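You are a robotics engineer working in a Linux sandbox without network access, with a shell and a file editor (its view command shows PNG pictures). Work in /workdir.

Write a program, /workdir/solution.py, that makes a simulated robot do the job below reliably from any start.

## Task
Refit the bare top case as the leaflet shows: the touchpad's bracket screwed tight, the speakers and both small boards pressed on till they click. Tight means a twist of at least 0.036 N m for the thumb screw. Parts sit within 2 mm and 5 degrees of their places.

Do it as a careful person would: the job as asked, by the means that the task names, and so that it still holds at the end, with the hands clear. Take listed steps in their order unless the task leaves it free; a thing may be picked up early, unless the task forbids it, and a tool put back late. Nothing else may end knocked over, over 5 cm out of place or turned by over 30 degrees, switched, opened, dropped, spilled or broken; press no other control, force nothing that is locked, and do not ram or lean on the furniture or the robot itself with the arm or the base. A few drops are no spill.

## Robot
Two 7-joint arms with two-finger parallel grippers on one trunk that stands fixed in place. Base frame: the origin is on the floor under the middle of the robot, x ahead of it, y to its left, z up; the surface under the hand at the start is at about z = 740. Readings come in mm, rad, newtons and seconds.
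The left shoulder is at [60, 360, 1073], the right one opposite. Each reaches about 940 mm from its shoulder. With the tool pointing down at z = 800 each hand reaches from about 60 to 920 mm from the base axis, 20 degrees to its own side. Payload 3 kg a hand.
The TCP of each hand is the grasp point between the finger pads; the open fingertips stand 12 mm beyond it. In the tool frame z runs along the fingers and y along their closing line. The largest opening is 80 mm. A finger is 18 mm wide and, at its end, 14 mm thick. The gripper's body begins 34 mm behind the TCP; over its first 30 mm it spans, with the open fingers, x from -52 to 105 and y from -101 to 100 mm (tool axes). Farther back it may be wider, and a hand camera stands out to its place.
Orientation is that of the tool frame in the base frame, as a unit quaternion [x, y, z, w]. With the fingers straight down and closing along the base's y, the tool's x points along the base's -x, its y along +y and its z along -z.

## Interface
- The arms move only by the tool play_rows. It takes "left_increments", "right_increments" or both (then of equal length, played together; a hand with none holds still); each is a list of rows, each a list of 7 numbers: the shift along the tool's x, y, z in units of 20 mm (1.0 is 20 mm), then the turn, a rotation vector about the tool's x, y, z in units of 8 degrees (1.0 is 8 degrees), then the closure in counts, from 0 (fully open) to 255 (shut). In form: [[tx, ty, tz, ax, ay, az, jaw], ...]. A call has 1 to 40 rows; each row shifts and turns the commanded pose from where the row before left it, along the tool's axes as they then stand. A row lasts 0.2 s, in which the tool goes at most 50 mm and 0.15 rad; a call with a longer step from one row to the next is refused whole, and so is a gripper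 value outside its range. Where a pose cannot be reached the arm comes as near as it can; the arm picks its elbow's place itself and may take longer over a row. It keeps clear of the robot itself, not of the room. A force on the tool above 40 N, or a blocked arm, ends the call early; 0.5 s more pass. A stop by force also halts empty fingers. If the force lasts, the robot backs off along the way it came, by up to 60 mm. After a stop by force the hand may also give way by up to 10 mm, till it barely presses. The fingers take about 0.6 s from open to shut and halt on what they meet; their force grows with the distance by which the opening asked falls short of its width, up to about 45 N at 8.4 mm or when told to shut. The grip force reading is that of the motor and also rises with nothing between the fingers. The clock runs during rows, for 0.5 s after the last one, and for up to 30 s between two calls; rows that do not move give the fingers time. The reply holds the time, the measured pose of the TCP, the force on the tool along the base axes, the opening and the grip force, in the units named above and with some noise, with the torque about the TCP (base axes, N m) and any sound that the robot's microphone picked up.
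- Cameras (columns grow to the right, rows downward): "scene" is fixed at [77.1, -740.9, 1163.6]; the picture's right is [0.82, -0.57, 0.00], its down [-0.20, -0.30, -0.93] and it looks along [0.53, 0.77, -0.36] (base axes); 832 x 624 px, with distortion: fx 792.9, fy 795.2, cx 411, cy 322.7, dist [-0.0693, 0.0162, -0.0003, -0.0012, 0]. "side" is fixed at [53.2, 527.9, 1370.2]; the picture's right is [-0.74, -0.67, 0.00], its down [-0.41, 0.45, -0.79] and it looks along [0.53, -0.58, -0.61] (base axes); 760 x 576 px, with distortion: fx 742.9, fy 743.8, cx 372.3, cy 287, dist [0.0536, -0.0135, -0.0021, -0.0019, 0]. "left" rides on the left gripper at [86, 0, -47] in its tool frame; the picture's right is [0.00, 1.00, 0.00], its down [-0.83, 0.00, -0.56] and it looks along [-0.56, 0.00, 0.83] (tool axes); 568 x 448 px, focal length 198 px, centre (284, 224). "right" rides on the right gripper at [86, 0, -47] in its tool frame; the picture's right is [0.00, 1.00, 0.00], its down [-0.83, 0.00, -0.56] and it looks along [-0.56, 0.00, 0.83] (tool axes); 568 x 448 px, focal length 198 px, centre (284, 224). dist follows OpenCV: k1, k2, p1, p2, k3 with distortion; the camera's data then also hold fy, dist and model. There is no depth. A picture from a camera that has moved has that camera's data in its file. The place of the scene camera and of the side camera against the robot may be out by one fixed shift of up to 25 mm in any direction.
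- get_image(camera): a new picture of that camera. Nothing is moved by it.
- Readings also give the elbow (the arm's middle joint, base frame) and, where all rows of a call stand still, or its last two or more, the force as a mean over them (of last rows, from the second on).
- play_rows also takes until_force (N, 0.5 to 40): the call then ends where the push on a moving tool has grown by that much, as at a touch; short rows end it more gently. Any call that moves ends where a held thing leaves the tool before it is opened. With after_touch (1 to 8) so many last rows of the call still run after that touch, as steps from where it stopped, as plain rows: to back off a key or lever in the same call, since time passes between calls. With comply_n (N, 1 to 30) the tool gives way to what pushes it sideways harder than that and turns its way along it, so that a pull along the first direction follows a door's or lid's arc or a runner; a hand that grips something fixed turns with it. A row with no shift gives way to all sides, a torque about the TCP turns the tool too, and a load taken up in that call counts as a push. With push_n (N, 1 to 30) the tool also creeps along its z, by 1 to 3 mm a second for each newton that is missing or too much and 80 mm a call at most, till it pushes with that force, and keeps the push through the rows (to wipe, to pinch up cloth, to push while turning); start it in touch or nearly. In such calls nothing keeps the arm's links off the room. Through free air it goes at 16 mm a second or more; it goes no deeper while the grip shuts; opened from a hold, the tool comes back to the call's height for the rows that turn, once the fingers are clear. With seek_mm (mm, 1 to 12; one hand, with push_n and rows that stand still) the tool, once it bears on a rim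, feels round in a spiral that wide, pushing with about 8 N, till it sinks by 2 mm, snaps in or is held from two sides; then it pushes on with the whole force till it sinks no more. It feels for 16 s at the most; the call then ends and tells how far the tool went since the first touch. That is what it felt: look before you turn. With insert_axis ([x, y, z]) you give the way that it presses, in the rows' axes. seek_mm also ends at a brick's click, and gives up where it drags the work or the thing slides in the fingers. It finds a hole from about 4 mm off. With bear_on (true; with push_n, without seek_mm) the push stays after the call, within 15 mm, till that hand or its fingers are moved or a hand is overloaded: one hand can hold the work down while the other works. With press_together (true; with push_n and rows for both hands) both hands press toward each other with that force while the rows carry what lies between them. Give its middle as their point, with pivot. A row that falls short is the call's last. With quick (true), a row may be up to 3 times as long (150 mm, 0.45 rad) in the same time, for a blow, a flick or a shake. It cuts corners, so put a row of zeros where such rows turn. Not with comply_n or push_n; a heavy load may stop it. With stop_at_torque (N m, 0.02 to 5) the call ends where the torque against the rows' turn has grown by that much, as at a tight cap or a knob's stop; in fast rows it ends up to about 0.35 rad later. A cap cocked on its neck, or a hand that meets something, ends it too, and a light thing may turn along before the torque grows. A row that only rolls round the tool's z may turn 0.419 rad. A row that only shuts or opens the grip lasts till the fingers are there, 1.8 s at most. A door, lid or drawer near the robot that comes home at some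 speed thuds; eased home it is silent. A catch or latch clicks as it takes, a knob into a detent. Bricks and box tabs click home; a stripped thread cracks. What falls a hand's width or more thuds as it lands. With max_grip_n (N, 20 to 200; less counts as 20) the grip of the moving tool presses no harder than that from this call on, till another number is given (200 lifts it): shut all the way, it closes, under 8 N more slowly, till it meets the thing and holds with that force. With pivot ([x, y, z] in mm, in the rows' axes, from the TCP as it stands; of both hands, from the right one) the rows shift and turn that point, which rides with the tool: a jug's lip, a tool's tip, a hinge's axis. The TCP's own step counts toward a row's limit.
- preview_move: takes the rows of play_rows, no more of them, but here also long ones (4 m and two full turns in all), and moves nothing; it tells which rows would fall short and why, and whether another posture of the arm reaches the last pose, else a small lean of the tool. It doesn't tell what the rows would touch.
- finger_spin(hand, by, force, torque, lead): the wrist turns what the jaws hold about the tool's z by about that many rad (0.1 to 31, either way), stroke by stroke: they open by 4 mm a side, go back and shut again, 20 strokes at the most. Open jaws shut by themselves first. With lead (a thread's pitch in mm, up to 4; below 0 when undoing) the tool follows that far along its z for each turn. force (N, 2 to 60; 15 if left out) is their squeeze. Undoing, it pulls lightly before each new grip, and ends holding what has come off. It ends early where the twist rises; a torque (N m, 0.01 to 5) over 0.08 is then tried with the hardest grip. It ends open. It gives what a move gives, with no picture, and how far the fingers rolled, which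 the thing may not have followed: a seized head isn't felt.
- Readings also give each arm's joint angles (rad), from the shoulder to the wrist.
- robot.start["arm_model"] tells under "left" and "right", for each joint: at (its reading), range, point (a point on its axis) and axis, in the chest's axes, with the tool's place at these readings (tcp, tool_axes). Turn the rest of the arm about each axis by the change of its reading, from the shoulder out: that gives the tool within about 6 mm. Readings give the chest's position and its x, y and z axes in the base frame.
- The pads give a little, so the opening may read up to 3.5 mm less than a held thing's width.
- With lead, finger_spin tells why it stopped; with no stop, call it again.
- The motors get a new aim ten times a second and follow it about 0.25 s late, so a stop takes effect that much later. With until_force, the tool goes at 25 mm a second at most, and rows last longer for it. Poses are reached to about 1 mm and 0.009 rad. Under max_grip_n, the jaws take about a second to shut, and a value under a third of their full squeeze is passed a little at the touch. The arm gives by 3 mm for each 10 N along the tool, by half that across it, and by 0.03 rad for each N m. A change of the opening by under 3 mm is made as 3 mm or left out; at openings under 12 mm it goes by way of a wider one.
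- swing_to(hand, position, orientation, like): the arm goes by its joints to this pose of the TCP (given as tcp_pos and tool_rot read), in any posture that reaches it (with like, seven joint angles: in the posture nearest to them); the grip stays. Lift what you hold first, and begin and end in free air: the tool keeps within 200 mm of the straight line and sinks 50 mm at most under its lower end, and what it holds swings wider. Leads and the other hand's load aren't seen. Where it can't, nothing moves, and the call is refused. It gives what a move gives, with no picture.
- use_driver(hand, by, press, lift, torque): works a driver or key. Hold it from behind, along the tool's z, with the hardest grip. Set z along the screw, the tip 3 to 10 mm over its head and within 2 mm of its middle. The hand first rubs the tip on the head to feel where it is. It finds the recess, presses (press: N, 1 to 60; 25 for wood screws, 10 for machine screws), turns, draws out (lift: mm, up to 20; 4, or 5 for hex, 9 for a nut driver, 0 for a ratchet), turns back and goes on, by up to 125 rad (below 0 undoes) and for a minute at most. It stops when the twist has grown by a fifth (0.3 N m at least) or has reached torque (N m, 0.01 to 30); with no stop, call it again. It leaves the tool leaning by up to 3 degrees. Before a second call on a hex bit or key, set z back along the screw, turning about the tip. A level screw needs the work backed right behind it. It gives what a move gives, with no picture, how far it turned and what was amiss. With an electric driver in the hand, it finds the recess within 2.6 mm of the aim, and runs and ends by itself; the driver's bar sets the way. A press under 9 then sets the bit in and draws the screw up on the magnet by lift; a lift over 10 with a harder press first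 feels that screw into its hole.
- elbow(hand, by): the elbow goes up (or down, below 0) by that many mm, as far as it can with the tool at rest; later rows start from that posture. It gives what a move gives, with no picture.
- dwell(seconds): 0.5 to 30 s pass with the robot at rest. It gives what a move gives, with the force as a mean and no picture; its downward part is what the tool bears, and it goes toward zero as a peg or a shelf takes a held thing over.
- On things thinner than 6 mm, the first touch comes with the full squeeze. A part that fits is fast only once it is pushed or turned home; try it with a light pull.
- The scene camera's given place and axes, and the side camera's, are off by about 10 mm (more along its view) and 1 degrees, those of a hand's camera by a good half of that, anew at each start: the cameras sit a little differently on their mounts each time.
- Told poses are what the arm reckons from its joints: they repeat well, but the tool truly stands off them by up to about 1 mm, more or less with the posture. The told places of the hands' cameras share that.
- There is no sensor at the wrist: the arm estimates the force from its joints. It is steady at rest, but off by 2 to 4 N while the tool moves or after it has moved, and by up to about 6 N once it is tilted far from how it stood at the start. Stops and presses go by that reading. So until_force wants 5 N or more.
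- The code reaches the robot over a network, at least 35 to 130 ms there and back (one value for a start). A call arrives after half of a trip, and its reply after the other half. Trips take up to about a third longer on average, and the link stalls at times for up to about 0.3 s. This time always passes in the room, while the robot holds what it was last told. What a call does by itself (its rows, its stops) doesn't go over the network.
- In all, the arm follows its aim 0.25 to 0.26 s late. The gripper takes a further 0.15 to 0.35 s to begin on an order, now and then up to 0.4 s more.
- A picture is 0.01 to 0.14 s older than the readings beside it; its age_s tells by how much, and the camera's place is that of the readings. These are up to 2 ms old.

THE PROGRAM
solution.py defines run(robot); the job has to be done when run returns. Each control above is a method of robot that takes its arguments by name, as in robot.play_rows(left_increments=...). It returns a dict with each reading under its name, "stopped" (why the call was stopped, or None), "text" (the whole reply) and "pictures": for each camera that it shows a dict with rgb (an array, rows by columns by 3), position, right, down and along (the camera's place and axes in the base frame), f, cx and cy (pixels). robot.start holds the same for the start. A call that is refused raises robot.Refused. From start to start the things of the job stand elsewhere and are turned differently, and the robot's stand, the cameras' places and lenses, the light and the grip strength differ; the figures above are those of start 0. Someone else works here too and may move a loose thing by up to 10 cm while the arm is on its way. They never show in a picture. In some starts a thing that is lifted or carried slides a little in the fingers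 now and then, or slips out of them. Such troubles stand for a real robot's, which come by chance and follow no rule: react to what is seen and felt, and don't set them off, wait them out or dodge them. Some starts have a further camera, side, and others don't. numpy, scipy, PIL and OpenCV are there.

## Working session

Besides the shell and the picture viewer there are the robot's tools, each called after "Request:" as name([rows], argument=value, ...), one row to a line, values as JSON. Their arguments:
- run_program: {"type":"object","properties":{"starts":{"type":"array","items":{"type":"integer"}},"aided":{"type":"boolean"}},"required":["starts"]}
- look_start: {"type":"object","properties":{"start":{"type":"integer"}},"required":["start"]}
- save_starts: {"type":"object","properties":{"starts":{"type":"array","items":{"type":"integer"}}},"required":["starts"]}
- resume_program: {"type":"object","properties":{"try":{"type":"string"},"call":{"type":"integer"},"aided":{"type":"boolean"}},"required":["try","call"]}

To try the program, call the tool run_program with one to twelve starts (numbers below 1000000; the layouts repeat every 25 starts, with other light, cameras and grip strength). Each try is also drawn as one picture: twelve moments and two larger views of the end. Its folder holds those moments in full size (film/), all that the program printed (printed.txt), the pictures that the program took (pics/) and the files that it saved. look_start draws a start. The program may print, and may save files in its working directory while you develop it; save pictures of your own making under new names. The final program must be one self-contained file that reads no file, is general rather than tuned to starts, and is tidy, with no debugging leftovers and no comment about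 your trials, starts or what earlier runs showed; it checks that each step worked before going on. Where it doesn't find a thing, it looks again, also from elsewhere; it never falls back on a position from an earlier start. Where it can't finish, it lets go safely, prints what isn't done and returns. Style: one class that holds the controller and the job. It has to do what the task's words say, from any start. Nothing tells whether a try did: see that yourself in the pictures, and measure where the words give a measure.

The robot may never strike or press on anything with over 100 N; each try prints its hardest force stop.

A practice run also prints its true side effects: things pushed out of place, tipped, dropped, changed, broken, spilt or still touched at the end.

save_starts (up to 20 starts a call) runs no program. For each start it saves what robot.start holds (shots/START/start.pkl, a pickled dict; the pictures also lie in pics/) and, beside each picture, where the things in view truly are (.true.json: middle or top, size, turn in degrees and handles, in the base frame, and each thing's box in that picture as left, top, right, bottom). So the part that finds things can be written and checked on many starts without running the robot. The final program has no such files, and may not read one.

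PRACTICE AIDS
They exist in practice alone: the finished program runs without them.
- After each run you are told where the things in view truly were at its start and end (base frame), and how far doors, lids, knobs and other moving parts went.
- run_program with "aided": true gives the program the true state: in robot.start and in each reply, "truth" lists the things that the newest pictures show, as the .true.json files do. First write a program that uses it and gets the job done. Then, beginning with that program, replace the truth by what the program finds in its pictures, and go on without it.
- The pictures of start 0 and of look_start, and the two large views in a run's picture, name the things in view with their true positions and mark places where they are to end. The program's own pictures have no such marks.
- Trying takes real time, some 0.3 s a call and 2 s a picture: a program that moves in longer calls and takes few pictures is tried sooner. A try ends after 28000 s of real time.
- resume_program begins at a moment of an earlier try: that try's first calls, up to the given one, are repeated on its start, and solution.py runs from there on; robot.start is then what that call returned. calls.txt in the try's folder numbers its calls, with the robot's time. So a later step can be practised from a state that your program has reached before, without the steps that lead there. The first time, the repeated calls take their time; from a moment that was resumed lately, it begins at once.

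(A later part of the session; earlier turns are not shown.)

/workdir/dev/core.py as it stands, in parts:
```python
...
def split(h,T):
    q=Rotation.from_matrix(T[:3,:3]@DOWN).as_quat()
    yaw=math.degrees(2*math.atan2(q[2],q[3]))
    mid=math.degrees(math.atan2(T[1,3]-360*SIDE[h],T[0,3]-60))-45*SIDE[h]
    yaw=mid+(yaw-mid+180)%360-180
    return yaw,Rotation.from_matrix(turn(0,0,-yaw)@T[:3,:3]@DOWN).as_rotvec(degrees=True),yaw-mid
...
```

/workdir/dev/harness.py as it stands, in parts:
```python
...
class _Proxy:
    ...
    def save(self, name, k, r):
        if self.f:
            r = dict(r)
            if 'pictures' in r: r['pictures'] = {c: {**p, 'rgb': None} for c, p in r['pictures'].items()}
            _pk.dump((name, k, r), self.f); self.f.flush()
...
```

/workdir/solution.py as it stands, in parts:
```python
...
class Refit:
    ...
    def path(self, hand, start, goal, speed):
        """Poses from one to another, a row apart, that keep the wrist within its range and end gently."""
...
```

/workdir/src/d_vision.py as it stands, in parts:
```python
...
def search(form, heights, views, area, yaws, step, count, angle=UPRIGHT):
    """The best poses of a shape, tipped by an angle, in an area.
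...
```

View /workdir/runs/030_start335/film.png

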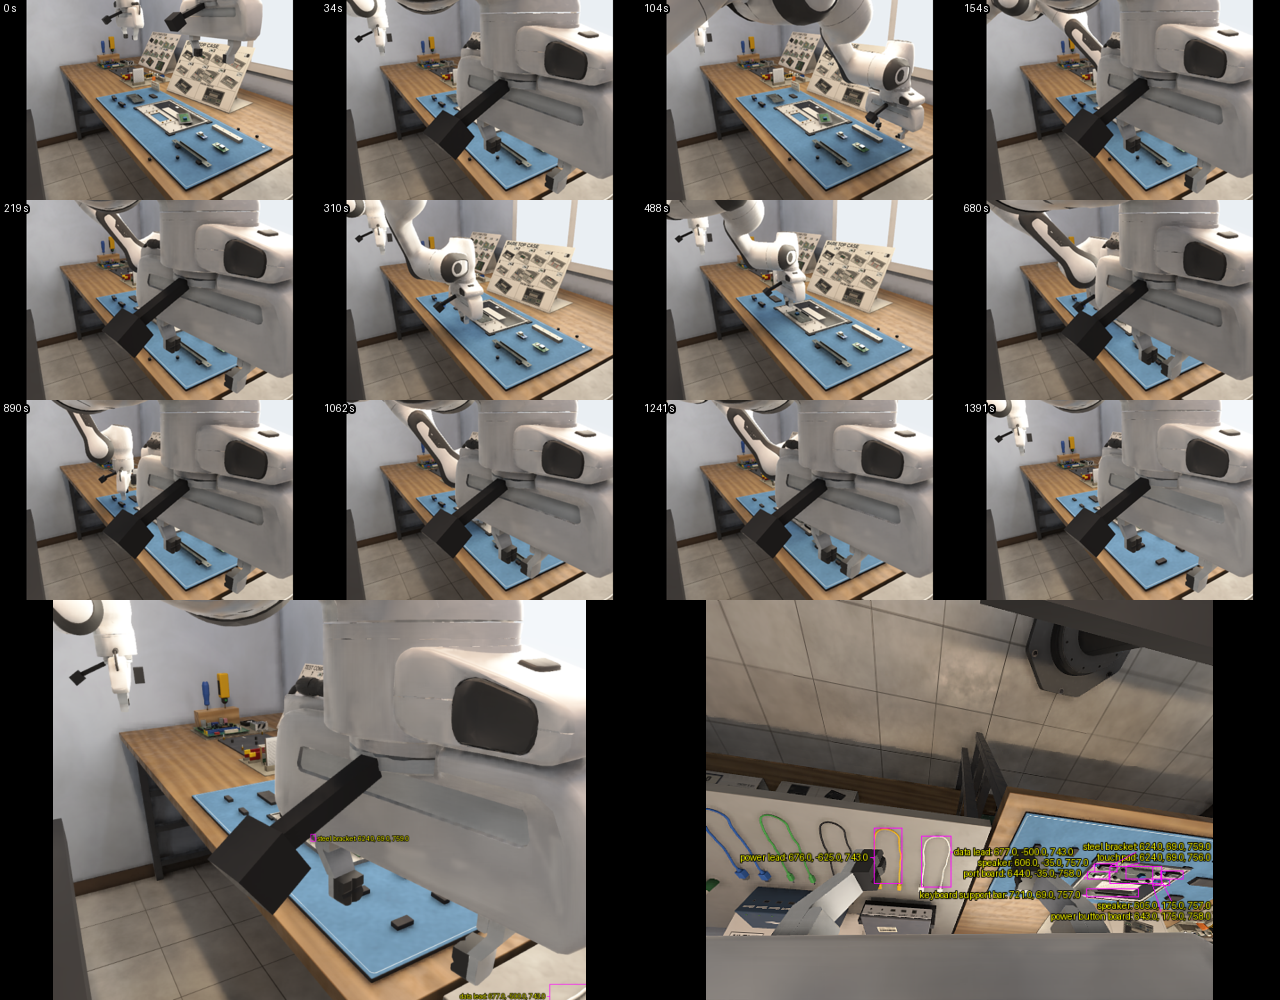

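View /workdir/runs/030_start335/pics/737_left.png

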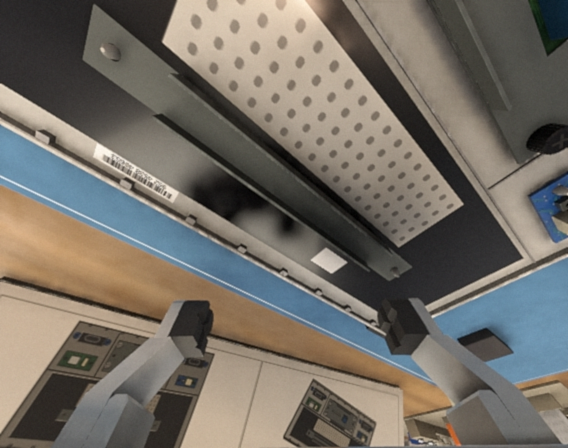

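```bash
cd /workdir; ls runs/030_start335/pics/*.png | tail -42 | xargs -n1 basename | tr '\n' ' '; python3 - <<'E'
import glob
from PIL import Image, ImageDraw
fs=sorted(glob.glob('runs/030_start335/pics/*.png'))[-42:]
fs=[f for f in fs if 'left' in f][-24:]
W,H=378,298
S=Image.new('RGB',(W*4,H*6))
for i,f in enumerate(fs):
    im=Image.open(f).convert('RGB').resize((W,H)); ImageDraw.Draw(im).text((4,4),f.split('/')[-1],fill=(255,255,0))
    S.paste(im,((i%4)*W,(i//4)*H))
S.save('/tmp/s335.png')
E
echo; python3 - <<'E'
# calls of 341: look for odd durations
L=[l.split() for l in open('/workdir/runs/030_start341/calls.txt')]
print(L[-3:])
import collections
print(collections.Counter(' '.join(l[3:]) for l in L))
E
```

```text
536_left.png 538_left.png 540_left.png 549_left.png 551_left.png 584_left.png 586_left.png 588_left.png 590_left.png 592_left.png 600_left.png 602_left.png 613_left.png 615_left.png 617_left.png 619_left.png 621_left.png 630_left.png 632_left.png 643_left.png 645_left.png 647_left.png 649_left.png 651_left.png 658_left.png 660_left.png 671_left.png 673_left.png 676_right.png 678_right.png 680_right.png 690_right.png 692_right.png 704_right.png 706_right.png 709_left.png 711_left.png 713_left.png 722_left.png 724_left.png 735_left.png 737_left.png 
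[['559', '1150.6', 's', 'get_image'], ['560', '1154.6', 's', 'play_rows'], ['561', '1155.6', 's', 'play_rows']]
Counter({'play_rows': 421, 'get_image': 132, 'finger_spin': 8})
```

View /tmp/s335.png

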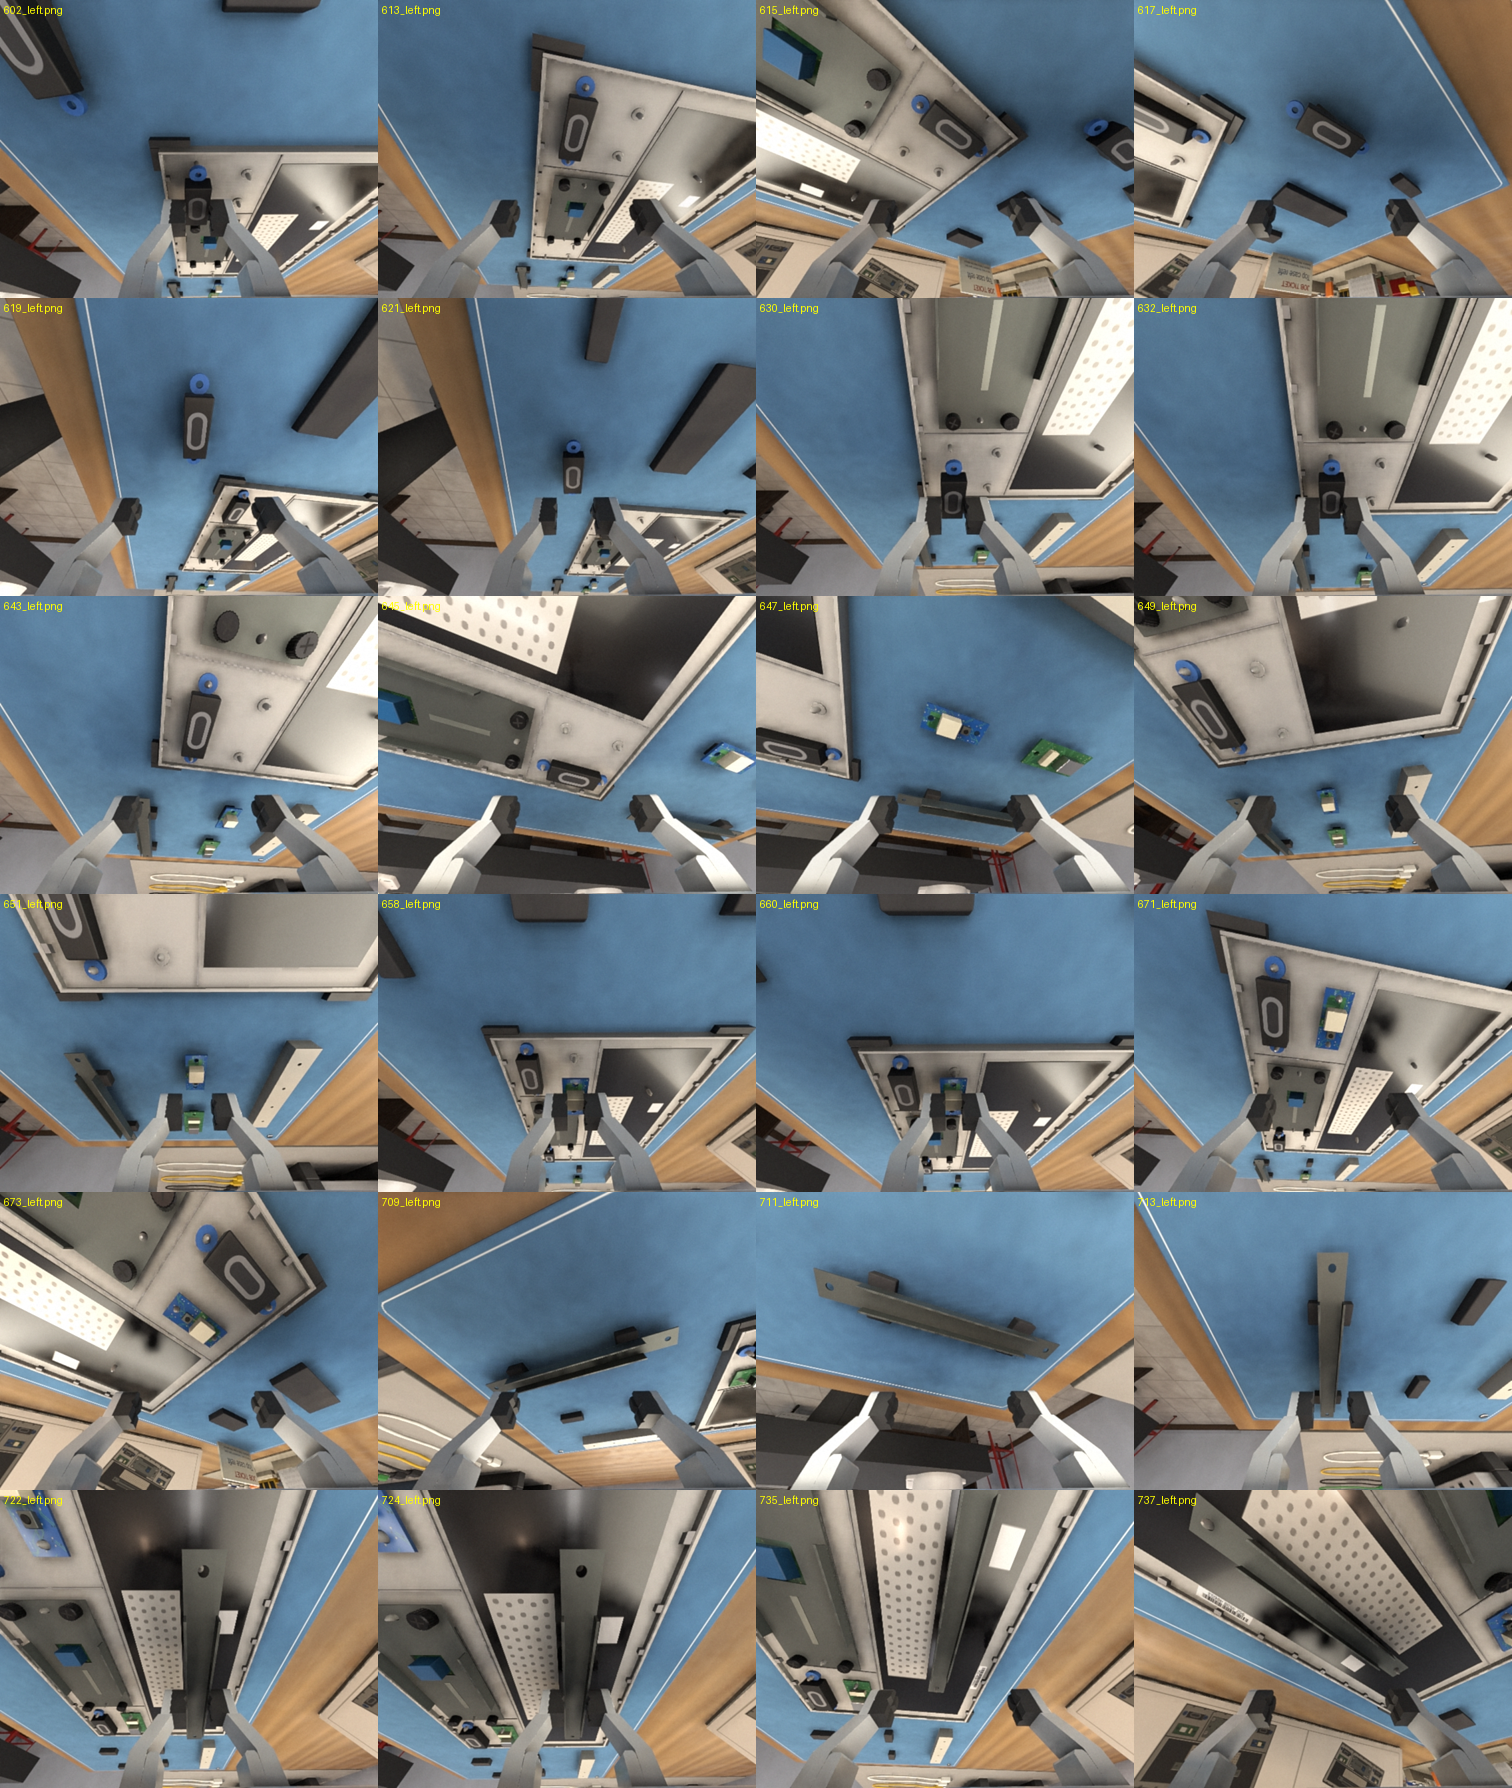

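```bash
cd /workdir; python3 - <<'E'
import glob,os
for d in sorted(glob.glob('runs/030_*')):
    L=[l.split() for l in open(d+'/calls.txt')]
    s=''.join({'play_rows':'.','get_image':'I','finger_spin':'S'}.get(l[3],'?') for l in L)
    print(os.path.basename(d),len(L),L[-1][1])
    if '341' in d or '344' in d or '349' in d:
        for i in range(0,len(s),100): print('   ',i+1,s[i:i+100])
E
grep -n "stopped" solution.py
```

```text
030_start326 551 1195.8
030_start327 481 999.2
030_start329 551 1155.9
030_start333 565 1118.0
030_start335 682 1390.5
030_start336 535 1060.0
030_start340 561 1161.5
030_start341 561 1155.6
    1 II..I.I.I.I.I.I.I.I.I.I.I..I.I.I.I.I.I.I.I.I.I.I.I.I.I.I.I.I.I.I.I.I.I.I..I.I.I.I.I........I.I......
    101 ....I.I.I.I.I........I.I.........I.I.I.I.I.I........I.I.........................S.S..I.I.I.I.I.I....
    201 ....I.I.......................S.S..I.I..I.I.I.I..............I.I.I..I.I.I........I.I................
    301 .........S.S..I.I..I.I.I.I...............I.I.I.I......I.I.......................S.S..I.I..I.I.I.....
    401 ...I.I.........I.I.I.I.I.......I.I...........I.I..I.I.I...............I.I.I.........I.I...........I.
    501 I..I.I.I........I.I.........I.I..I.I.I........I.I.......I.I..
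030_start343 619 1232.8
030_start344 519 1052.4
    1 II..I.I.I.I.I.I.I.I.I.I.I..I.I.I.I.I.I.I.I.I.I.I.I.I.I.I.I.I.I.I.I.I.I.I..I.I.I.......I.I........I.I
    101 .I.I.I........I.I........I.I.I.I.I.I.......I.I.........................S.S..I.I.I.I.I.I.........I.I.
    201 ........................S.S.S..I.I..I.I.I.I..............I.I.I..I.I.I........I.I....................
    301 ...S.S..I.I..I.I.I.I........I.I.......................S.S..I.I..I.I.I........I.I..........I.I.I.I.I.
    401 ........I.I...........I.I.I.I.I........I.I..........I.I..I.I.I........I.I...........I.I..I.I.I......
    501 ..I.I.........I.I..
030_start345 548 1162.1
030_start349 526 1103.2
    1 II..I.I.I.I.I.I.I.I.I.I.I..I.I.I.I.I.I.I.I.I.I.I.I.I.I.I.I.I.I.I.I.I.I.I.I.I.I.I.............I.I.I.I
    101 ............I.I.I......I.I.........I.I.I.I.I........I.I.........I.I.I.I.I.I.......I.I...............
    201 ..........S.S..I.I.I.I.I.I........I.I.........................S.S..I.I.I.I.I.I......I.I.............
    301 ..........S.S.S..I.I.I.I.I.I.......I.I.........................S.S..I.I..I.I.I.........I.I..........
    401 I.I.I.I.I.I.I.I.I........I.I.........I.I..I.I.I........I.I........I.I.I.I.I........I.I........I.I.I.
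    501 I.I........I.I.......I.I..
1609:        if self.reading["stopped"]:
1611:        return bool(self.reading["stopped"])
1614:        """Push straight down. Unless the robot has stopped, its aim then lies deeper by what the arm has given."""
1617:        give = 0 if self.reading["stopped"] else 0.45 * force
1633:        """Play a row for each pose and opening; tells whether the robot stopped early or fell short."""
1641:            halted = self.reading["stopped"] or np.abs(six_of(inverse(aim) @ self.told(hand))).max() > 6
```

View /workdir/runs/030_start341/film.png

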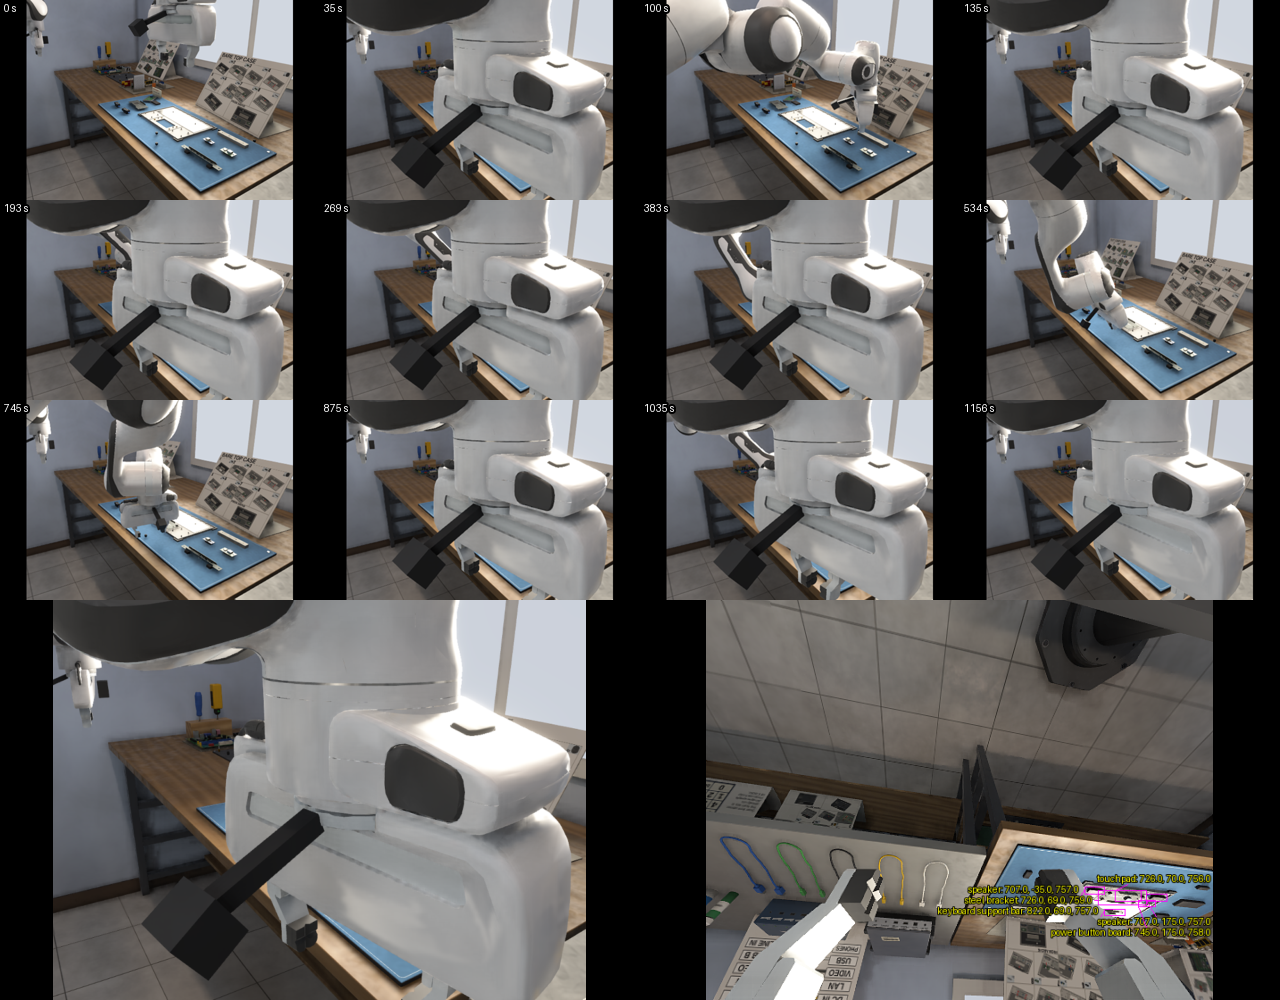

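```bash
cd /workdir; ls runs/029_start300 runs/028_* 2>/dev/null | head -20; for f in runs/02[5-9]*/; do for g in $f*.txt $f*.log; do [ -f $g ] && grep -H -i -E "force (stop|limit|above)|over 40|above 40|overload|stopped.*force" $g | cut -c1-260 | head -3; done; done | head -40; sed -n 1590,1673p solution.py
```

```text
runs/028_start300:
cal.pkl
calls.txt
film
film.png
log.txt
pics
printed.txt
solution.py

runs/028_start302:
cal.pkl
calls.txt
film
film.png
log.txt
pics
printed.txt
solution.py

runs/025_start12/log.txt: 170.3    #94 l 5 <-50.4 17.7 17.2 y-0.3 t1.3> w 13.1 F [0.6, 0.7, 0.4] J 0.7,0.8,-0.2,1.7,0.2,0.6,0.5 until_force=6 stopped in row 5 (left hand): FORCE
runs/025_start12/log.txt: 274.4    #169 l 7 <-68.5 104.1 18.8 y-89.9 t0.2> w 15.9 F [-0.1, -0.6, 0.0] J 0.3,0.7,0.1,1.9,-0.2,0.5,-1.0 until_force=6 stopped in row 6 (left hand): FORCE
runs/025_start12/log.txt: 276.2    #170 l 15 <-68.3 104.0 18.7 y-89.9 t0.2> w 15.9 F [0.3, -0.3, 1.9] J 0.3,0.7,0.1,1.9,-0.2,0.5,-1.0 until_force=16 stopped in row 8 (left hand): FORCE
runs/025_start13/log.txt: 233.1    #137 l 5 <-49.8 17.0 19.1 y-90.2 t0.1> w 13.3 F [1.4, 1.4, -2.4] J 0.4,0.7,0.3,1.8,-0.3,0.6,-0.7 until_force=6 stopped in row 4 (left hand): FORCE
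runs/025_start13/log.txt: 323.4    #193 l 7 <-50.3 0.1 17.9 y-90.2 t0.2> w 53.1 F [1.1, 0.5, -0.3] J 0.4,0.8,0.3,1.8,-0.3,0.6,-0.7 until_force=6 stopped in row 7 (left hand): FORCE
runs/025_start13/log.txt: 359.6    #222 l 7 <-68.4 105.0 18.8 y-90.0 t0.3> w 15.9 F [1.6, 0.6, -0.2] J 0.2,0.6,0.3,2.1,-0.4,0.5,-0.8 until_force=6 stopped in row 6 (left hand): FORCE
runs/025_start16/log.txt: 181.7    #100 l 5 <-50.1 18.7 18.8 y-89.7 t20.6> w 13.0 F [-1.3, 0.5, 1.0] J 0.6,1.0,-0.2,1.2,-0.2,1.1,-1.0 until_force=6 stopped in row 5 (left hand): FORCE
runs/025_start16/log.txt: 219.7    #129 l 7 <-50.6 -0.3 19.0 y-89.8 t0.2> w 52.8 F [-0.8, -0.1, 0.7] J 0.4,1.0,0.0,1.4,-0.0,0.8,-1.1 until_force=6 stopped in row 7 (left hand): FORCE
runs/025_start16/log.txt: 303.7    #188 l 7 <-68.5 104.9 19.4 y-89.9 t0.6> w 15.6 F [-0.4, -0.6, 0.9] J 0.2,0.8,0.0,1.7,-0.0,0.7,-1.3 until_force=6 stopped in row 7 (left hand): FORCE
runs/025_start22/log.txt: 158.1     #88 l 9 <-149.9 75.7 18.4 y-90.3 t38.0> w 13.1 F [-1.7, -1.6, 3.6] J 1.1,0.9,-0.5,1.8,-0.2,1.0,-0.8 until_force=6 stopped in row 8 (left hand): FORCE
runs/025_start22/log.txt: 282.6    #161 l 7 <-49.8 0.1 17.9 y-89.7 t0.2> w 52.9 F [-0.4, -0.5, 1.7] J 0.7,0.9,-0.2,1.5,0.3,0.7,-1.2 until_force=6 stopped in row 7 (left hand): FORCE
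runs/025_start22/log.txt: 460.2    #267 l 7 <-68.6 104.5 29.9 y-89.7 t3.2> w 15.6 F [0.1, -1.0, 1.6] J 0.6,0.7,-0.2,1.8,0.3,0.6,-1.4 until_force=6 stopped in row 4 (left hand): FORCE
runs/025_start3/log.txt: 191.3    #112 l 5 <-49.6 17.6 17.4 y-90.4 t0.4> w 13.3 F [-0.9, -1.8, 2.7] J 0.4,0.7,0.1,2.0,-0.1,0.5,-0.9 until_force=6 stopped in row 5 (left hand): FORCE
runs/025_start3/log.txt: 251.7    #154 l 7 <-49.8 -0.3 17.8 y-89.8 t0.3> w 53.0 F [0.1, -0.2, -0.3] J 0.5,0.7,0.1,1.9,-0.1,0.5,-0.9 until_force=6 stopped in row 7 (left hand): FORCE
runs/025_start3/log.txt: 333.5    #211 l 7 <-68.7 104.5 18.4 y-89.8 t0.1> w 16.0 F [1.0, -1.6, 0.4] J 0.4,0.6,0.1,2.2,-0.1,0.4,-1.1 until_force=6 stopped in row 7 (left hand): FORCE
runs/025_start7/log.txt: 248.7    #142 l 7 <-49.8 -0.2 18.9 y-90.5 t0.2> w 53.0 F [-0.4, -3.7, 0.9] J 0.2,0.6,0.2,2.1,-0.3,0.5,-0.9 until_force=6 stopped in row 7 (left hand): FORCE
runs/025_start7/log.txt: 286.7    #172 l 7 <-68.7 104.8 18.1 y-90.0 t0.2> w 16.0 F [-0.4, -2.3, 0.5] J 0.0,0.5,0.2,2.3,-0.3,0.4,-1.1 until_force=6 stopped in row 7 (left hand): FORCE
runs/025_start7/log.txt: 288.7    #173 l 15 <-68.4 104.8 18.1 y-90.0 t0.2> w 16.0 F [-0.9, -2.2, 3.5] J 0.0,0.5,0.2,2.3,-0.3,0.4,-1.1 until_force=16 stopped in row 8 (left hand): FORCE
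runs/026_start13/log.txt: 164.5    #94 l 5 <-50.2 17.0 19.7 y-90.0 t0.7> w 12.8 F [0.5, 2.9, -1.9] J 0.4,0.7,0.2,1.8,-0.2,0.6,-0.8 until_force=6 stopped in row 4 (left hand): FORCE
runs/026_start13/log.txt: 199.4    #122 l 7 <-50.5 -0.1 17.2 y-89.8 t0.1> w 53.1 F [2.1, 1.7, -0.5] J 0.4,0.8,0.2,1.8,-0.3,0.6,-0.7 until_force=6 stopped in row 7 (left hand): FORCE
runs/026_start13/log.txt: 427.4    #256 r 7 <-68.9 105.1 18.2 y90.3 t0.2> w 15.9 F [-0.5, -1.6, 0.0] J 0.6,0.8,0.1,1.7,-0.1,0.6,-0.8 until_force=6 stopped in row 7 (right hand): FORCE
runs/026_start16/log.txt: 248.2    #129 l 5 <-49.8 18.3 17.6 y-89.9 t10.2> w 13.0 F [-2.1, -0.5, 0.2] J 0.8,1.1,-0.5,1.3,0.3,0.9,-1.3 until_force=6 stopped in row 5 (left hand): FORCE
runs/026_start16/log.txt: 284.0    #156 l 7 <-49.6 0.5 17.7 y-89.8 t0.3> w 52.8 F [-2.4, -0.4, -0.1] J 0.7,1.0,-0.4,1.4,0.4,0.8,-1.4 until_force=6 stopped in row 7 (left hand): FORCE
runs/026_start16/log.txt: 527.8     #283 r 9 <-169.5 -57.6 19.3 y120.3 t0.4> w 8.2 F [2.3, -0.4, -0.4] J -0.1,1.1,0.9,1.7,-1.0,0.9,-1.0 until_force=6 stopped in row 9 (right hand): FORCE
runs/026_start17/log.txt: 171.4    #94 l 5 <-49.8 18.3 16.4 y-90.2 t0.5> w 13.2 F [-0.6, 0.6, -0.2] J 0.1,0.6,0.3,2.1,-0.4,0.5,-0.9 until_force=6 stopped in row 5 (left hand): FORCE
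runs/026_start17/log.txt: 251.3    #147 l 7 <-50.0 0.6 19.3 y-89.9 t9.9> w 53.1 F [-0.3, 0.9, -1.5] J 0.3,0.6,0.2,2.0,-0.5,0.6,-0.7 until_force=6 stopped in row 7 (left hand): FORCE
runs/026_start17/log.txt: 489.1    #274 l 7 <-68.6 104.0 18.8 y-89.8 t0.4> w 15.8 F [0.5, -0.7, -0.8] J -0.2,0.5,0.4,2.3,-0.6,0.4,-0.9 until_force=6 stopped in row 6 (left hand): FORCE
runs/026_start20/log.txt: 150.3    #90 l 5 <-49.7 17.9 17.1 y-90.2 t0.4> w 13.0 F [1.0, 0.5, 0.8] J 0.4,0.8,0.1,1.7,-0.1,0.7,-1.1 until_force=6 stopped in row 5 (left hand): FORCE
runs/026_start20/log.txt: 185.3    #118 l 7 <-50.2 0.1 17.5 y-90.3 t0.3> w 53.0 F [0.1, 0.4, 1.0] J 0.4,0.8,0.1,1.6,-0.1,0.7,-1.1 until_force=6 stopped in row 7 (left hand): FORCE
runs/026_start20/log.txt: 300.6    #190 l 7 <-68.8 104.8 20.0 y-89.8 t10.0> w 15.8 F [0.7, 0.5, 0.5] J 0.4,0.7,-0.1,1.9,-0.2,0.6,-1.1 until_force=6 stopped in row 7 (left hand): FORCE
runs/026_start22/log.txt: 158.4     #89 l 9 <-150.0 76.2 18.6 y-90.3 t38.0> w 12.7 F [-2.8, -1.5, 3.5] J 1.1,0.9,-0.5,1.8,-0.2,1.0,-0.8 until_force=6 stopped in row 8 (left hand): FORCE
runs/026_start22/log.txt: 187.4    #110 l 5 <-50.1 17.9 18.4 y-90.0 t0.4> w 12.7 F [-0.6, -0.7, 3.0] J 0.6,0.9,-0.2,1.6,0.2,0.7,-1.2 until_force=6 stopped in row 5 (left hand): FORCE
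runs/026_start22/log.txt: 235.1    #137 l 7 <-50.1 -0.9 17.7 y-89.8 t0.0> w 52.9 F [0.3, -1.2, 2.5] J 0.6,0.9,-0.2,1.5,0.2,0.7,-1.2 until_force=6 stopped in row 7 (left hand): FORCE
runs/026_start6/log.txt: 263.6    #142 l 5 <-49.7 18.6 16.8 y-89.8 t0.1> w 13.1 F [0.0, 0.4, 2.4] J 0.6,0.7,-0.2,1.9,0.2,0.6,-1.2 until_force=6 stopped in row 5 (left hand): FORCE
runs/026_start6/log.txt: 299.1    #171 l 7 <-50.3 -0.6 17.4 y-89.7 t0.1> w 52.9 F [0.2, 0.6, 2.3] J 0.6,0.7,-0.1,1.8,0.2,0.6,-1.2 until_force=6 stopped in row 7 (left hand): FORCE
runs/026_start6/log.txt: 512.5     #300 l 9 <-175.2 -60.1 11.9 y-89.8 t0.5> w 15.9 F [-0.4, 0.6, 1.8] J 1.0,0.6,-0.3,2.1,0.4,0.4,-1.2 until_force=6 stopped in row 8 (left hand): FORCE
runs/027_start12/log.txt: 221.3    #126 l 5 <-50.0 17.7 17.2 y-89.7 t0.5> w 12.9 F [0.2, -0.2, 0.7] J 0.5,0.8,0.1,1.7,-0.1,0.7,-0.9 until_force=6 stopped in row 5 (left hand): FORCE
runs/027_start12/log.txt: 330.1    #198 l 7 <-49.8 -0.1 18.2 y-90.0 t0.3> w 52.9 F [0.4, -0.9, 0.2] J 0.5,0.8,0.1,1.6,-0.1,0.7,-0.9 until_force=6 stopped in row 7 (left hand): FORCE
runs/027_start12/log.txt: 389.3      #236 l 9 <-174.1 29.3 12.4 y-90.2 t0.6> w 16.1 F [0.0, -1.0, 1.9] J 0.6,0.6,0.1,2.1,-0.1,0.4,-0.8 until_force=6 stopped in row 9 (left hand): FORCE
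runs/027_start14/log.txt: 161.8      #90 r 9 <-149.9 -119.7 14.0 y0.1 t0.1> w 8.6 F [0.1, 0.2, -0.1] J 0.6,0.6,0.1,2.0,-0.1,0.5,0.7 until_force=6 stopped in row 7 (right hand): FORCE

    def move(self, hand, *goals, speed=45, **options):
        tools = [tool for a, b in zip((self.aim[hand], *goals), goals) for tool in self.path(hand, a, b, speed)]
        if self.play(hand, [(tool, self.opening[hand]) for tool in tools], **options) and not options:
            self.fail(goals[-1], f"the {hand} arm has not arrived")

    def settle(self, hand, goal, lever=0):
        """Go to a pose and correct what the arm falls short; with a lever, also its turn about the vertical."""
        self.move(hand, goal, speed=10)
        for gain in (0.8, 0.4):
            aim, told = self.aim[hand], self.told(hand)
            shift, swing = goal[:3, 3] - told[:3, 3], (lever > 0) * heading(goal @ inverse(told))
            if np.linalg.norm(shift * (1, 1, 0.4)) > 0.4 or lever * math.radians(abs(swing)) > 0.4:
                self.move(hand, pose(aim[:3, 3] + gain * shift, turn(0, 0, gain * swing) @ aim[:3, :3]), speed=10)

    def feel(self, hand, shift, force=6, speed=2.5):
        """Shift a hand until the force on it has grown by so much; tells whether it did."""
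        start, direction = self.aim[hand], np.divide(shift, np.linalg.norm(shift))
        self.move(hand, shifted(start, shift), speed=speed, until_force=force)
        if self.reading["stopped"]:
            self.aim[hand] = shifted(start, direction * (direction @ (self.told(hand) - start)[:3, 3]))
        return bool(self.reading["stopped"])

    def push(self, hand, force, **options):
        """Push straight down. Unless the robot has stopped, its aim then lies deeper by what the arm has given."""
        self.play(hand, [(self.aim[hand], self.opening[hand])] * 8,
                  push_n=force, insert_axis=list(-self.aim[hand][2, :3]), **options)
        give = 0 if self.reading["stopped"] else 0.45 * force
        self.aim[hand] = pose(self.told(hand)[:3, 3] - (0, 0, give), self.aim[hand][:3, :3])

    def jaws(self, hand, opening, **options):
        self.play(hand, [(self.aim[hand], opening)] * 3, **options)

    def resume(self, hand):
        """Go on from where a hand is, if that is clearly not where it was sent."""
        aim, told = self.aim[hand], self.told(hand)
        error = six_of(inverse(aim) @ told)
        if np.linalg.norm(error[3:]) > 1.5:
            self.aim[hand] = told
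        elif np.linalg.norm(error[:3]) > 1.5:
            self.aim[hand] = pose(told[:3, 3], aim[:3, :3])

    def play(self, hand, steps, **options):
        """Play a row for each pose and opening; tells whether the robot stopped early or fell short."""
        for first in range(0, len(steps), 40):
            rows, start, aim = [], self.aim[hand], self.aim[hand]
            for tool, opening in steps[first:first + 40]:
                step = six_of(inverse(aim) @ tool) / (20, 20, 20, 8, 8, 8)
                rows.append(step.round(6).tolist() + [round(255 * (1 - opening / WIDE))])
                aim = tool
            self.note(self.robot.play_rows(**{f"{hand}_increments": rows}, **options))
            halted = self.reading["stopped"] or np.abs(six_of(inverse(aim) @ self.told(hand))).max() > 6
            self.aim[hand], self.opening[hand] = self.told(hand) if halted else aim, opening
            self.check_load(hand, start)
            if halted:
                return True
        return False

    def check_load(self, hand, start):
        """Notice a lost load. It will lie a little way back on the move from start, since a stop takes time."""
        thing = self.held
        if thing and not self.holds(thing.hand, thing.grip):
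            way = (self.told(hand) - start)[:3, 3] * (hand == thing.hand)
            below = shifted(self.told(thing.hand), -way * 40 / max(np.linalg.norm(way), 40)) @ inverse(thing.grip.tool)
            self.held, thing.pose = None, level(*below[:2, 3], self.case[2, 3], heading(below))
            raise RuntimeError("it has slipped out of the fingers")

    def note(self, reading):
        self.reading = reading
        if self.held and self.held.kind.clicks and "snap" in reading["text"]:
            self.held.attached = True

    def holds(self, hand, grasp):
        return max(0.75 * grasp.width - 1, grasp.width - 4.5) < self.width(hand) < grasp.width + 2.5

    def width(self, hand):
        return self.reading[f"{hand}_grip_width"]

    def told(self, hand):
        return pose(self.reading[f"{hand}_tcp_pos"], Rotation.from_quat(self.reading[f"{hand}_tool_rot"]).as_matrix())


def run(robot):
    Refit(robot).run()
```

```bash
cd /workdir; grep -H "FORCE" runs/02[5-9]*/log.txt | grep -v until_force | cut -c1-330 | head -30; md5sum solution.py runs/030_start*/solution.py | awk '{print $1}' | sort | uniq -c
```

```text
     13 43ee747c5397af4338979bfae57076c3
```

```bash
cd /workdir; cp solution.py /workdir/final_solution_v10.txt; cat build.sh; ./build.sh dev; md5sum solution.py
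```

```text
#!/bin/bash
cd /workdir; cat src/[a-f]_*.py > solution.py
[ "$1" = dev ] && cat dev/harness.py >> solution.py
python -c "import ast;ast.parse(open('solution.py').read())" && wc -l solution.py
1755 solution.py
27ad2b6a801f63b3b829ee6d78fb4be2  solution.py
```

Request:
run_program(starts=[341], aided=true)

```text
start 341: the program ran to its end; ended at 1232 s after 608 calls; force stops 0; side effects: none; picture: runs/031_start341/film.png
truly, at the start (base frame, mm): touchpad middle [834.0, 375.0, 757.0], turned -143.0 degrees; steel bracket middle [730.0, 320.0, 760.0], turned -93.0 degrees; keyboard support bar middle [670.0, -205.0, 760.0], turned -88.0 degrees; thumb screw middle [920.0, -223.0, 746.0], turned 45.0 degrees; thumb screw middle [600.0, -61.0, 754.0], turned -118.0 degrees; thumb screw middle [861.0, -104.0, 754.0], turned 111.0 degrees; thumb screw middle [643.0, 7.0, 754.0], turned -117.0 degrees; speaker middle [640.0, 270.0, 761.0], turned -82.0 degrees; speaker middle [640.0, 370.0, 761.0], turned -96.0 degrees; power button board middle [765.0, -145.0, 760.0], turned -90.0 degrees; port board middle [765.0, -235.0, 760.0], turned -90.0 degrees
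truly, at the end (base frame, mm): touchpad middle [726.0, 69.0, 756.0], turned -90.0 degrees; steel bracket middle [726.0, 69.0, 759.0], turned -90.0 degrees; keyboard support bar middle [822.0, 69.0, 757.0], turned -90.0 degrees; thumb screw middle [708.0, 15.0, 758.0], turned -82.0 degrees; thumb screw middle [708.0, 124.0, 758.0], turned -55.0 degrees; thumb screw middle [744.0, 15.0, 758.0], turned 107.0 degrees; thumb screw middle [744.0, 124.0, 758.0], turned -74.0 degrees; speaker middle [707.0, -36.0, 757.0], turned -90.0 degrees; speaker middle [707.0, 174.0, 757.0], turned -90.0 degrees; power button board middle [745.0, 174.0, 758.0], turned -90.0 degrees; port board middle [745.0, -36.0, 758.0], turned -90.0 degrees
port board: the right arm has not arrived
The top case is refitted.
t 1231.7 cpu 158
```

```bash
cd /workdir; ./build.sh; md5sum solution.py final_solution_v10.txt runs/030_start341/solution.py; grep -n -B14 -A14 "has not arrived" runs/031_start341/log.txt | cut -c1-260 | head -80
```

```text
1673 solution.py
43ee747c5397af4338979bfae57076c3  solution.py
43ee747c5397af4338979bfae57076c3  final_solution_v10.txt
43ee747c5397af4338979bfae57076c3  runs/030_start341/solution.py
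1027-1031.5    recognise -> <-30.6 105.2 1.8 y-0.2 t0.0> 
1028-1031.5   sits power<-30.6 105.2 1.8 y-0.2 t0.0> <-31.1 105.0 2.0 y0.0 t0.0>
1029-1031.5    refit_case left [. .]
1030-1031.5     fit CASE <775.1 69.2 752.4 y0.0 t0.0> -> [<0.4 -0.1 -0.3 y-0.1 t0.0> 0.89] 
1031-1031.5   sits -> True 
1032-1031.5  install -> True 
1033-1031.5 persist -> True 
1034-1031.5 persist port board f
1035-1031.5  install port <-31.1 -105.0 2.0 y0.0 t0.0>
1036-1031.5   make_room port<-11.1 -303.4 3.6 y0.1 t0.0> <-31.1 -105.0 2.0 y0.0 t0.0>
1037-1031.5   plan port<-11.1 -303.4 3.6 y0.1 t0.0> [20] [[<-31.1 -105.0 2.0 y0.0 t0.0> 0]] -> plan(right c1.6 w13 <-31.1 -105.0 2.0 y0.0 t0.0>) 
1038-1031.5   examine port<-11.1 -303.4 3.6 y0.1 t0.0> right
1039-1031.5    #498 l 15 <-426.7 432.3 235.2 y-9.9 t0.4> w 79.9 F [0.1, -0.1, 0.5] J -0.3,-0.6,-0.2,2.9,-0.1,0.9,-0.6  
1040-1035.4    #499 r 15 <27.8 -282.3 43.5 y20.8 t0.3> w 79.5 F [0.9, 0.6, -1.4] J -0.1,1.1,0.4,1.2,-0.5,1.0,0.0  
1041:1039.1   examine !! RuntimeError('the right arm has not arrived')
1042:1039.1  install !! RuntimeError('the right arm has not arrived')
1043-1039.1  install port <-31.1 -105.0 2.0 y0.0 t0.0>
1044-1039.1   survey 
1045-1039.1    #500 r 15 <-426.4 -569.2 236.8 y9.9 t0.4> w 79.5 F [2.3, 0.2, -0.9] J -0.7,-0.6,0.3,2.9,0.2,0.9,-0.8  
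1046-1042.7    #501 l 12 <0.0 328.6 130.9 y-30.3 t14.8> w 79.9 F [0.2, 0.6, 2.1] J -0.0,0.9,0.0,1.2,-0.2,1.3,-0.5  
1047-1045.7    #502 image left
1048-1045.7    #503 l 11 <49.9 289.4 105.5 y-100.1 t0.4> w 79.9 F [-0.1, 0.3, 1.7] J -0.2,1.0,0.3,1.2,-0.3,1.0,-1.6  
1049-1048.6    #504 image left
1050-1048.6    #505 l 11 <-61.8 36.4 112.2 y-30.1 t14.7> w 79.9 F [-0.2, 0.4, 0.9] J 0.3,0.9,0.1,1.2,-0.1,1.3,-0.1  
1051-1051.5    #506 image left
1052-1051.5    #507 l 4 <-9.7 -0.5 65.3 y-30.3 t0.3> w 79.9 F [1.0, 2.3, 0.5] J 0.3,1.0,0.1,1.2,-0.1,1.0,-0.1  
1053-1053.0    #508 image left
1054-1053.0    #509 l 18 <-9.7 -0.7 65.1 y-149.9 t0.2> w 79.9 F [2.8, -0.8, -2.2] J 0.1,1.1,0.5,1.1,-0.5,1.0,-2.0  
1055-1057.3    #510 image left
1056-1057.3    #511 l 18 <30.3 219.8 63.7 y-29.9 t0.5> w 79.9 F [-0.4, -0.3, 1.5] J 0.0,1.0,0.1,1.3,-0.1,0.9,-0.4  
```

```bash
cd /workdir; python3 - <<'E'
for d in ('runs/030_start341','runs/031_start341'):
    L=[l.split() for l in open(d+'/calls.txt')]
    s=''.join({'play_rows':'.','get_image':'I','finger_spin':'S'}.get(l[3],'?') for l in L)
    print(d)
    for i in range(0,len(s),100): print('   %3d'%(i+1),s[i:i+100])
E
python3 - <<'E'
import re,ast
out=[]
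for l in open('/workdir/runs/031_start341/log.txt'):
    m=re.search(r'F (\[[^\]]*\])',l)
    if m:
        F=ast.literal_eval(m.group(1)); n=sum(f*f for f in F)**.5
        if n>18: out.append(l.rstrip()[:220])
print('\n'.join(out))
E
```

```text
runs/030_start341
     1 II..I.I.I.I.I.I.I.I.I.I.I..I.I.I.I.I.I.I.I.I.I.I.I.I.I.I.I.I.I.I.I.I.I.I..I.I.I.I.I........I.I......
   101 ....I.I.I.I.I........I.I.........I.I.I.I.I.I........I.I.........................S.S..I.I.I.I.I.I....
   201 ....I.I.......................S.S..I.I..I.I.I.I..............I.I.I..I.I.I........I.I................
   301 .........S.S..I.I..I.I.I.I...............I.I.I.I......I.I.......................S.S..I.I..I.I.I.....
   401 ...I.I.........I.I.I.I.I.......I.I...........I.I..I.I.I...............I.I.I.........I.I...........I.
   501 I..I.I.I........I.I.........I.I..I.I.I........I.I.......I.I..
runs/031_start341
     1 II..I.I.I.I.I.I.I.I.I.I.I..I.I.I.I.I.I.I.I.I.I.I.I.I.I.I.I.I.I.I.I.I.I.I..I.I.I.........I.I.........
   101 .I.I.I.I.I......I.I.........I.I.I.I.I.I........I.I........................S.S..I.I.I.I.I.I........I.
   201 I.........................S.S..I.I..I.I.I.I..............I.I.I..I.I.I.........I.I...................
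   301 ......S.S..I.I..I.I.I.I..............I.I.I.I........I.I.......................S.S..I.I..I.I.I.......
   401 .I.I.........I.I.I.I.I........I.I..........I.I..I.I.I..............I.I.I........I.I...........I.I...
   501 .I.I.I.I.I.I.I.I.I.I.I..I.I.I.I.I.I.I.I.I.I.I.I.I.I........I.I..........I.I..I.I.I........I.I.......
   601 ...I.I..
```

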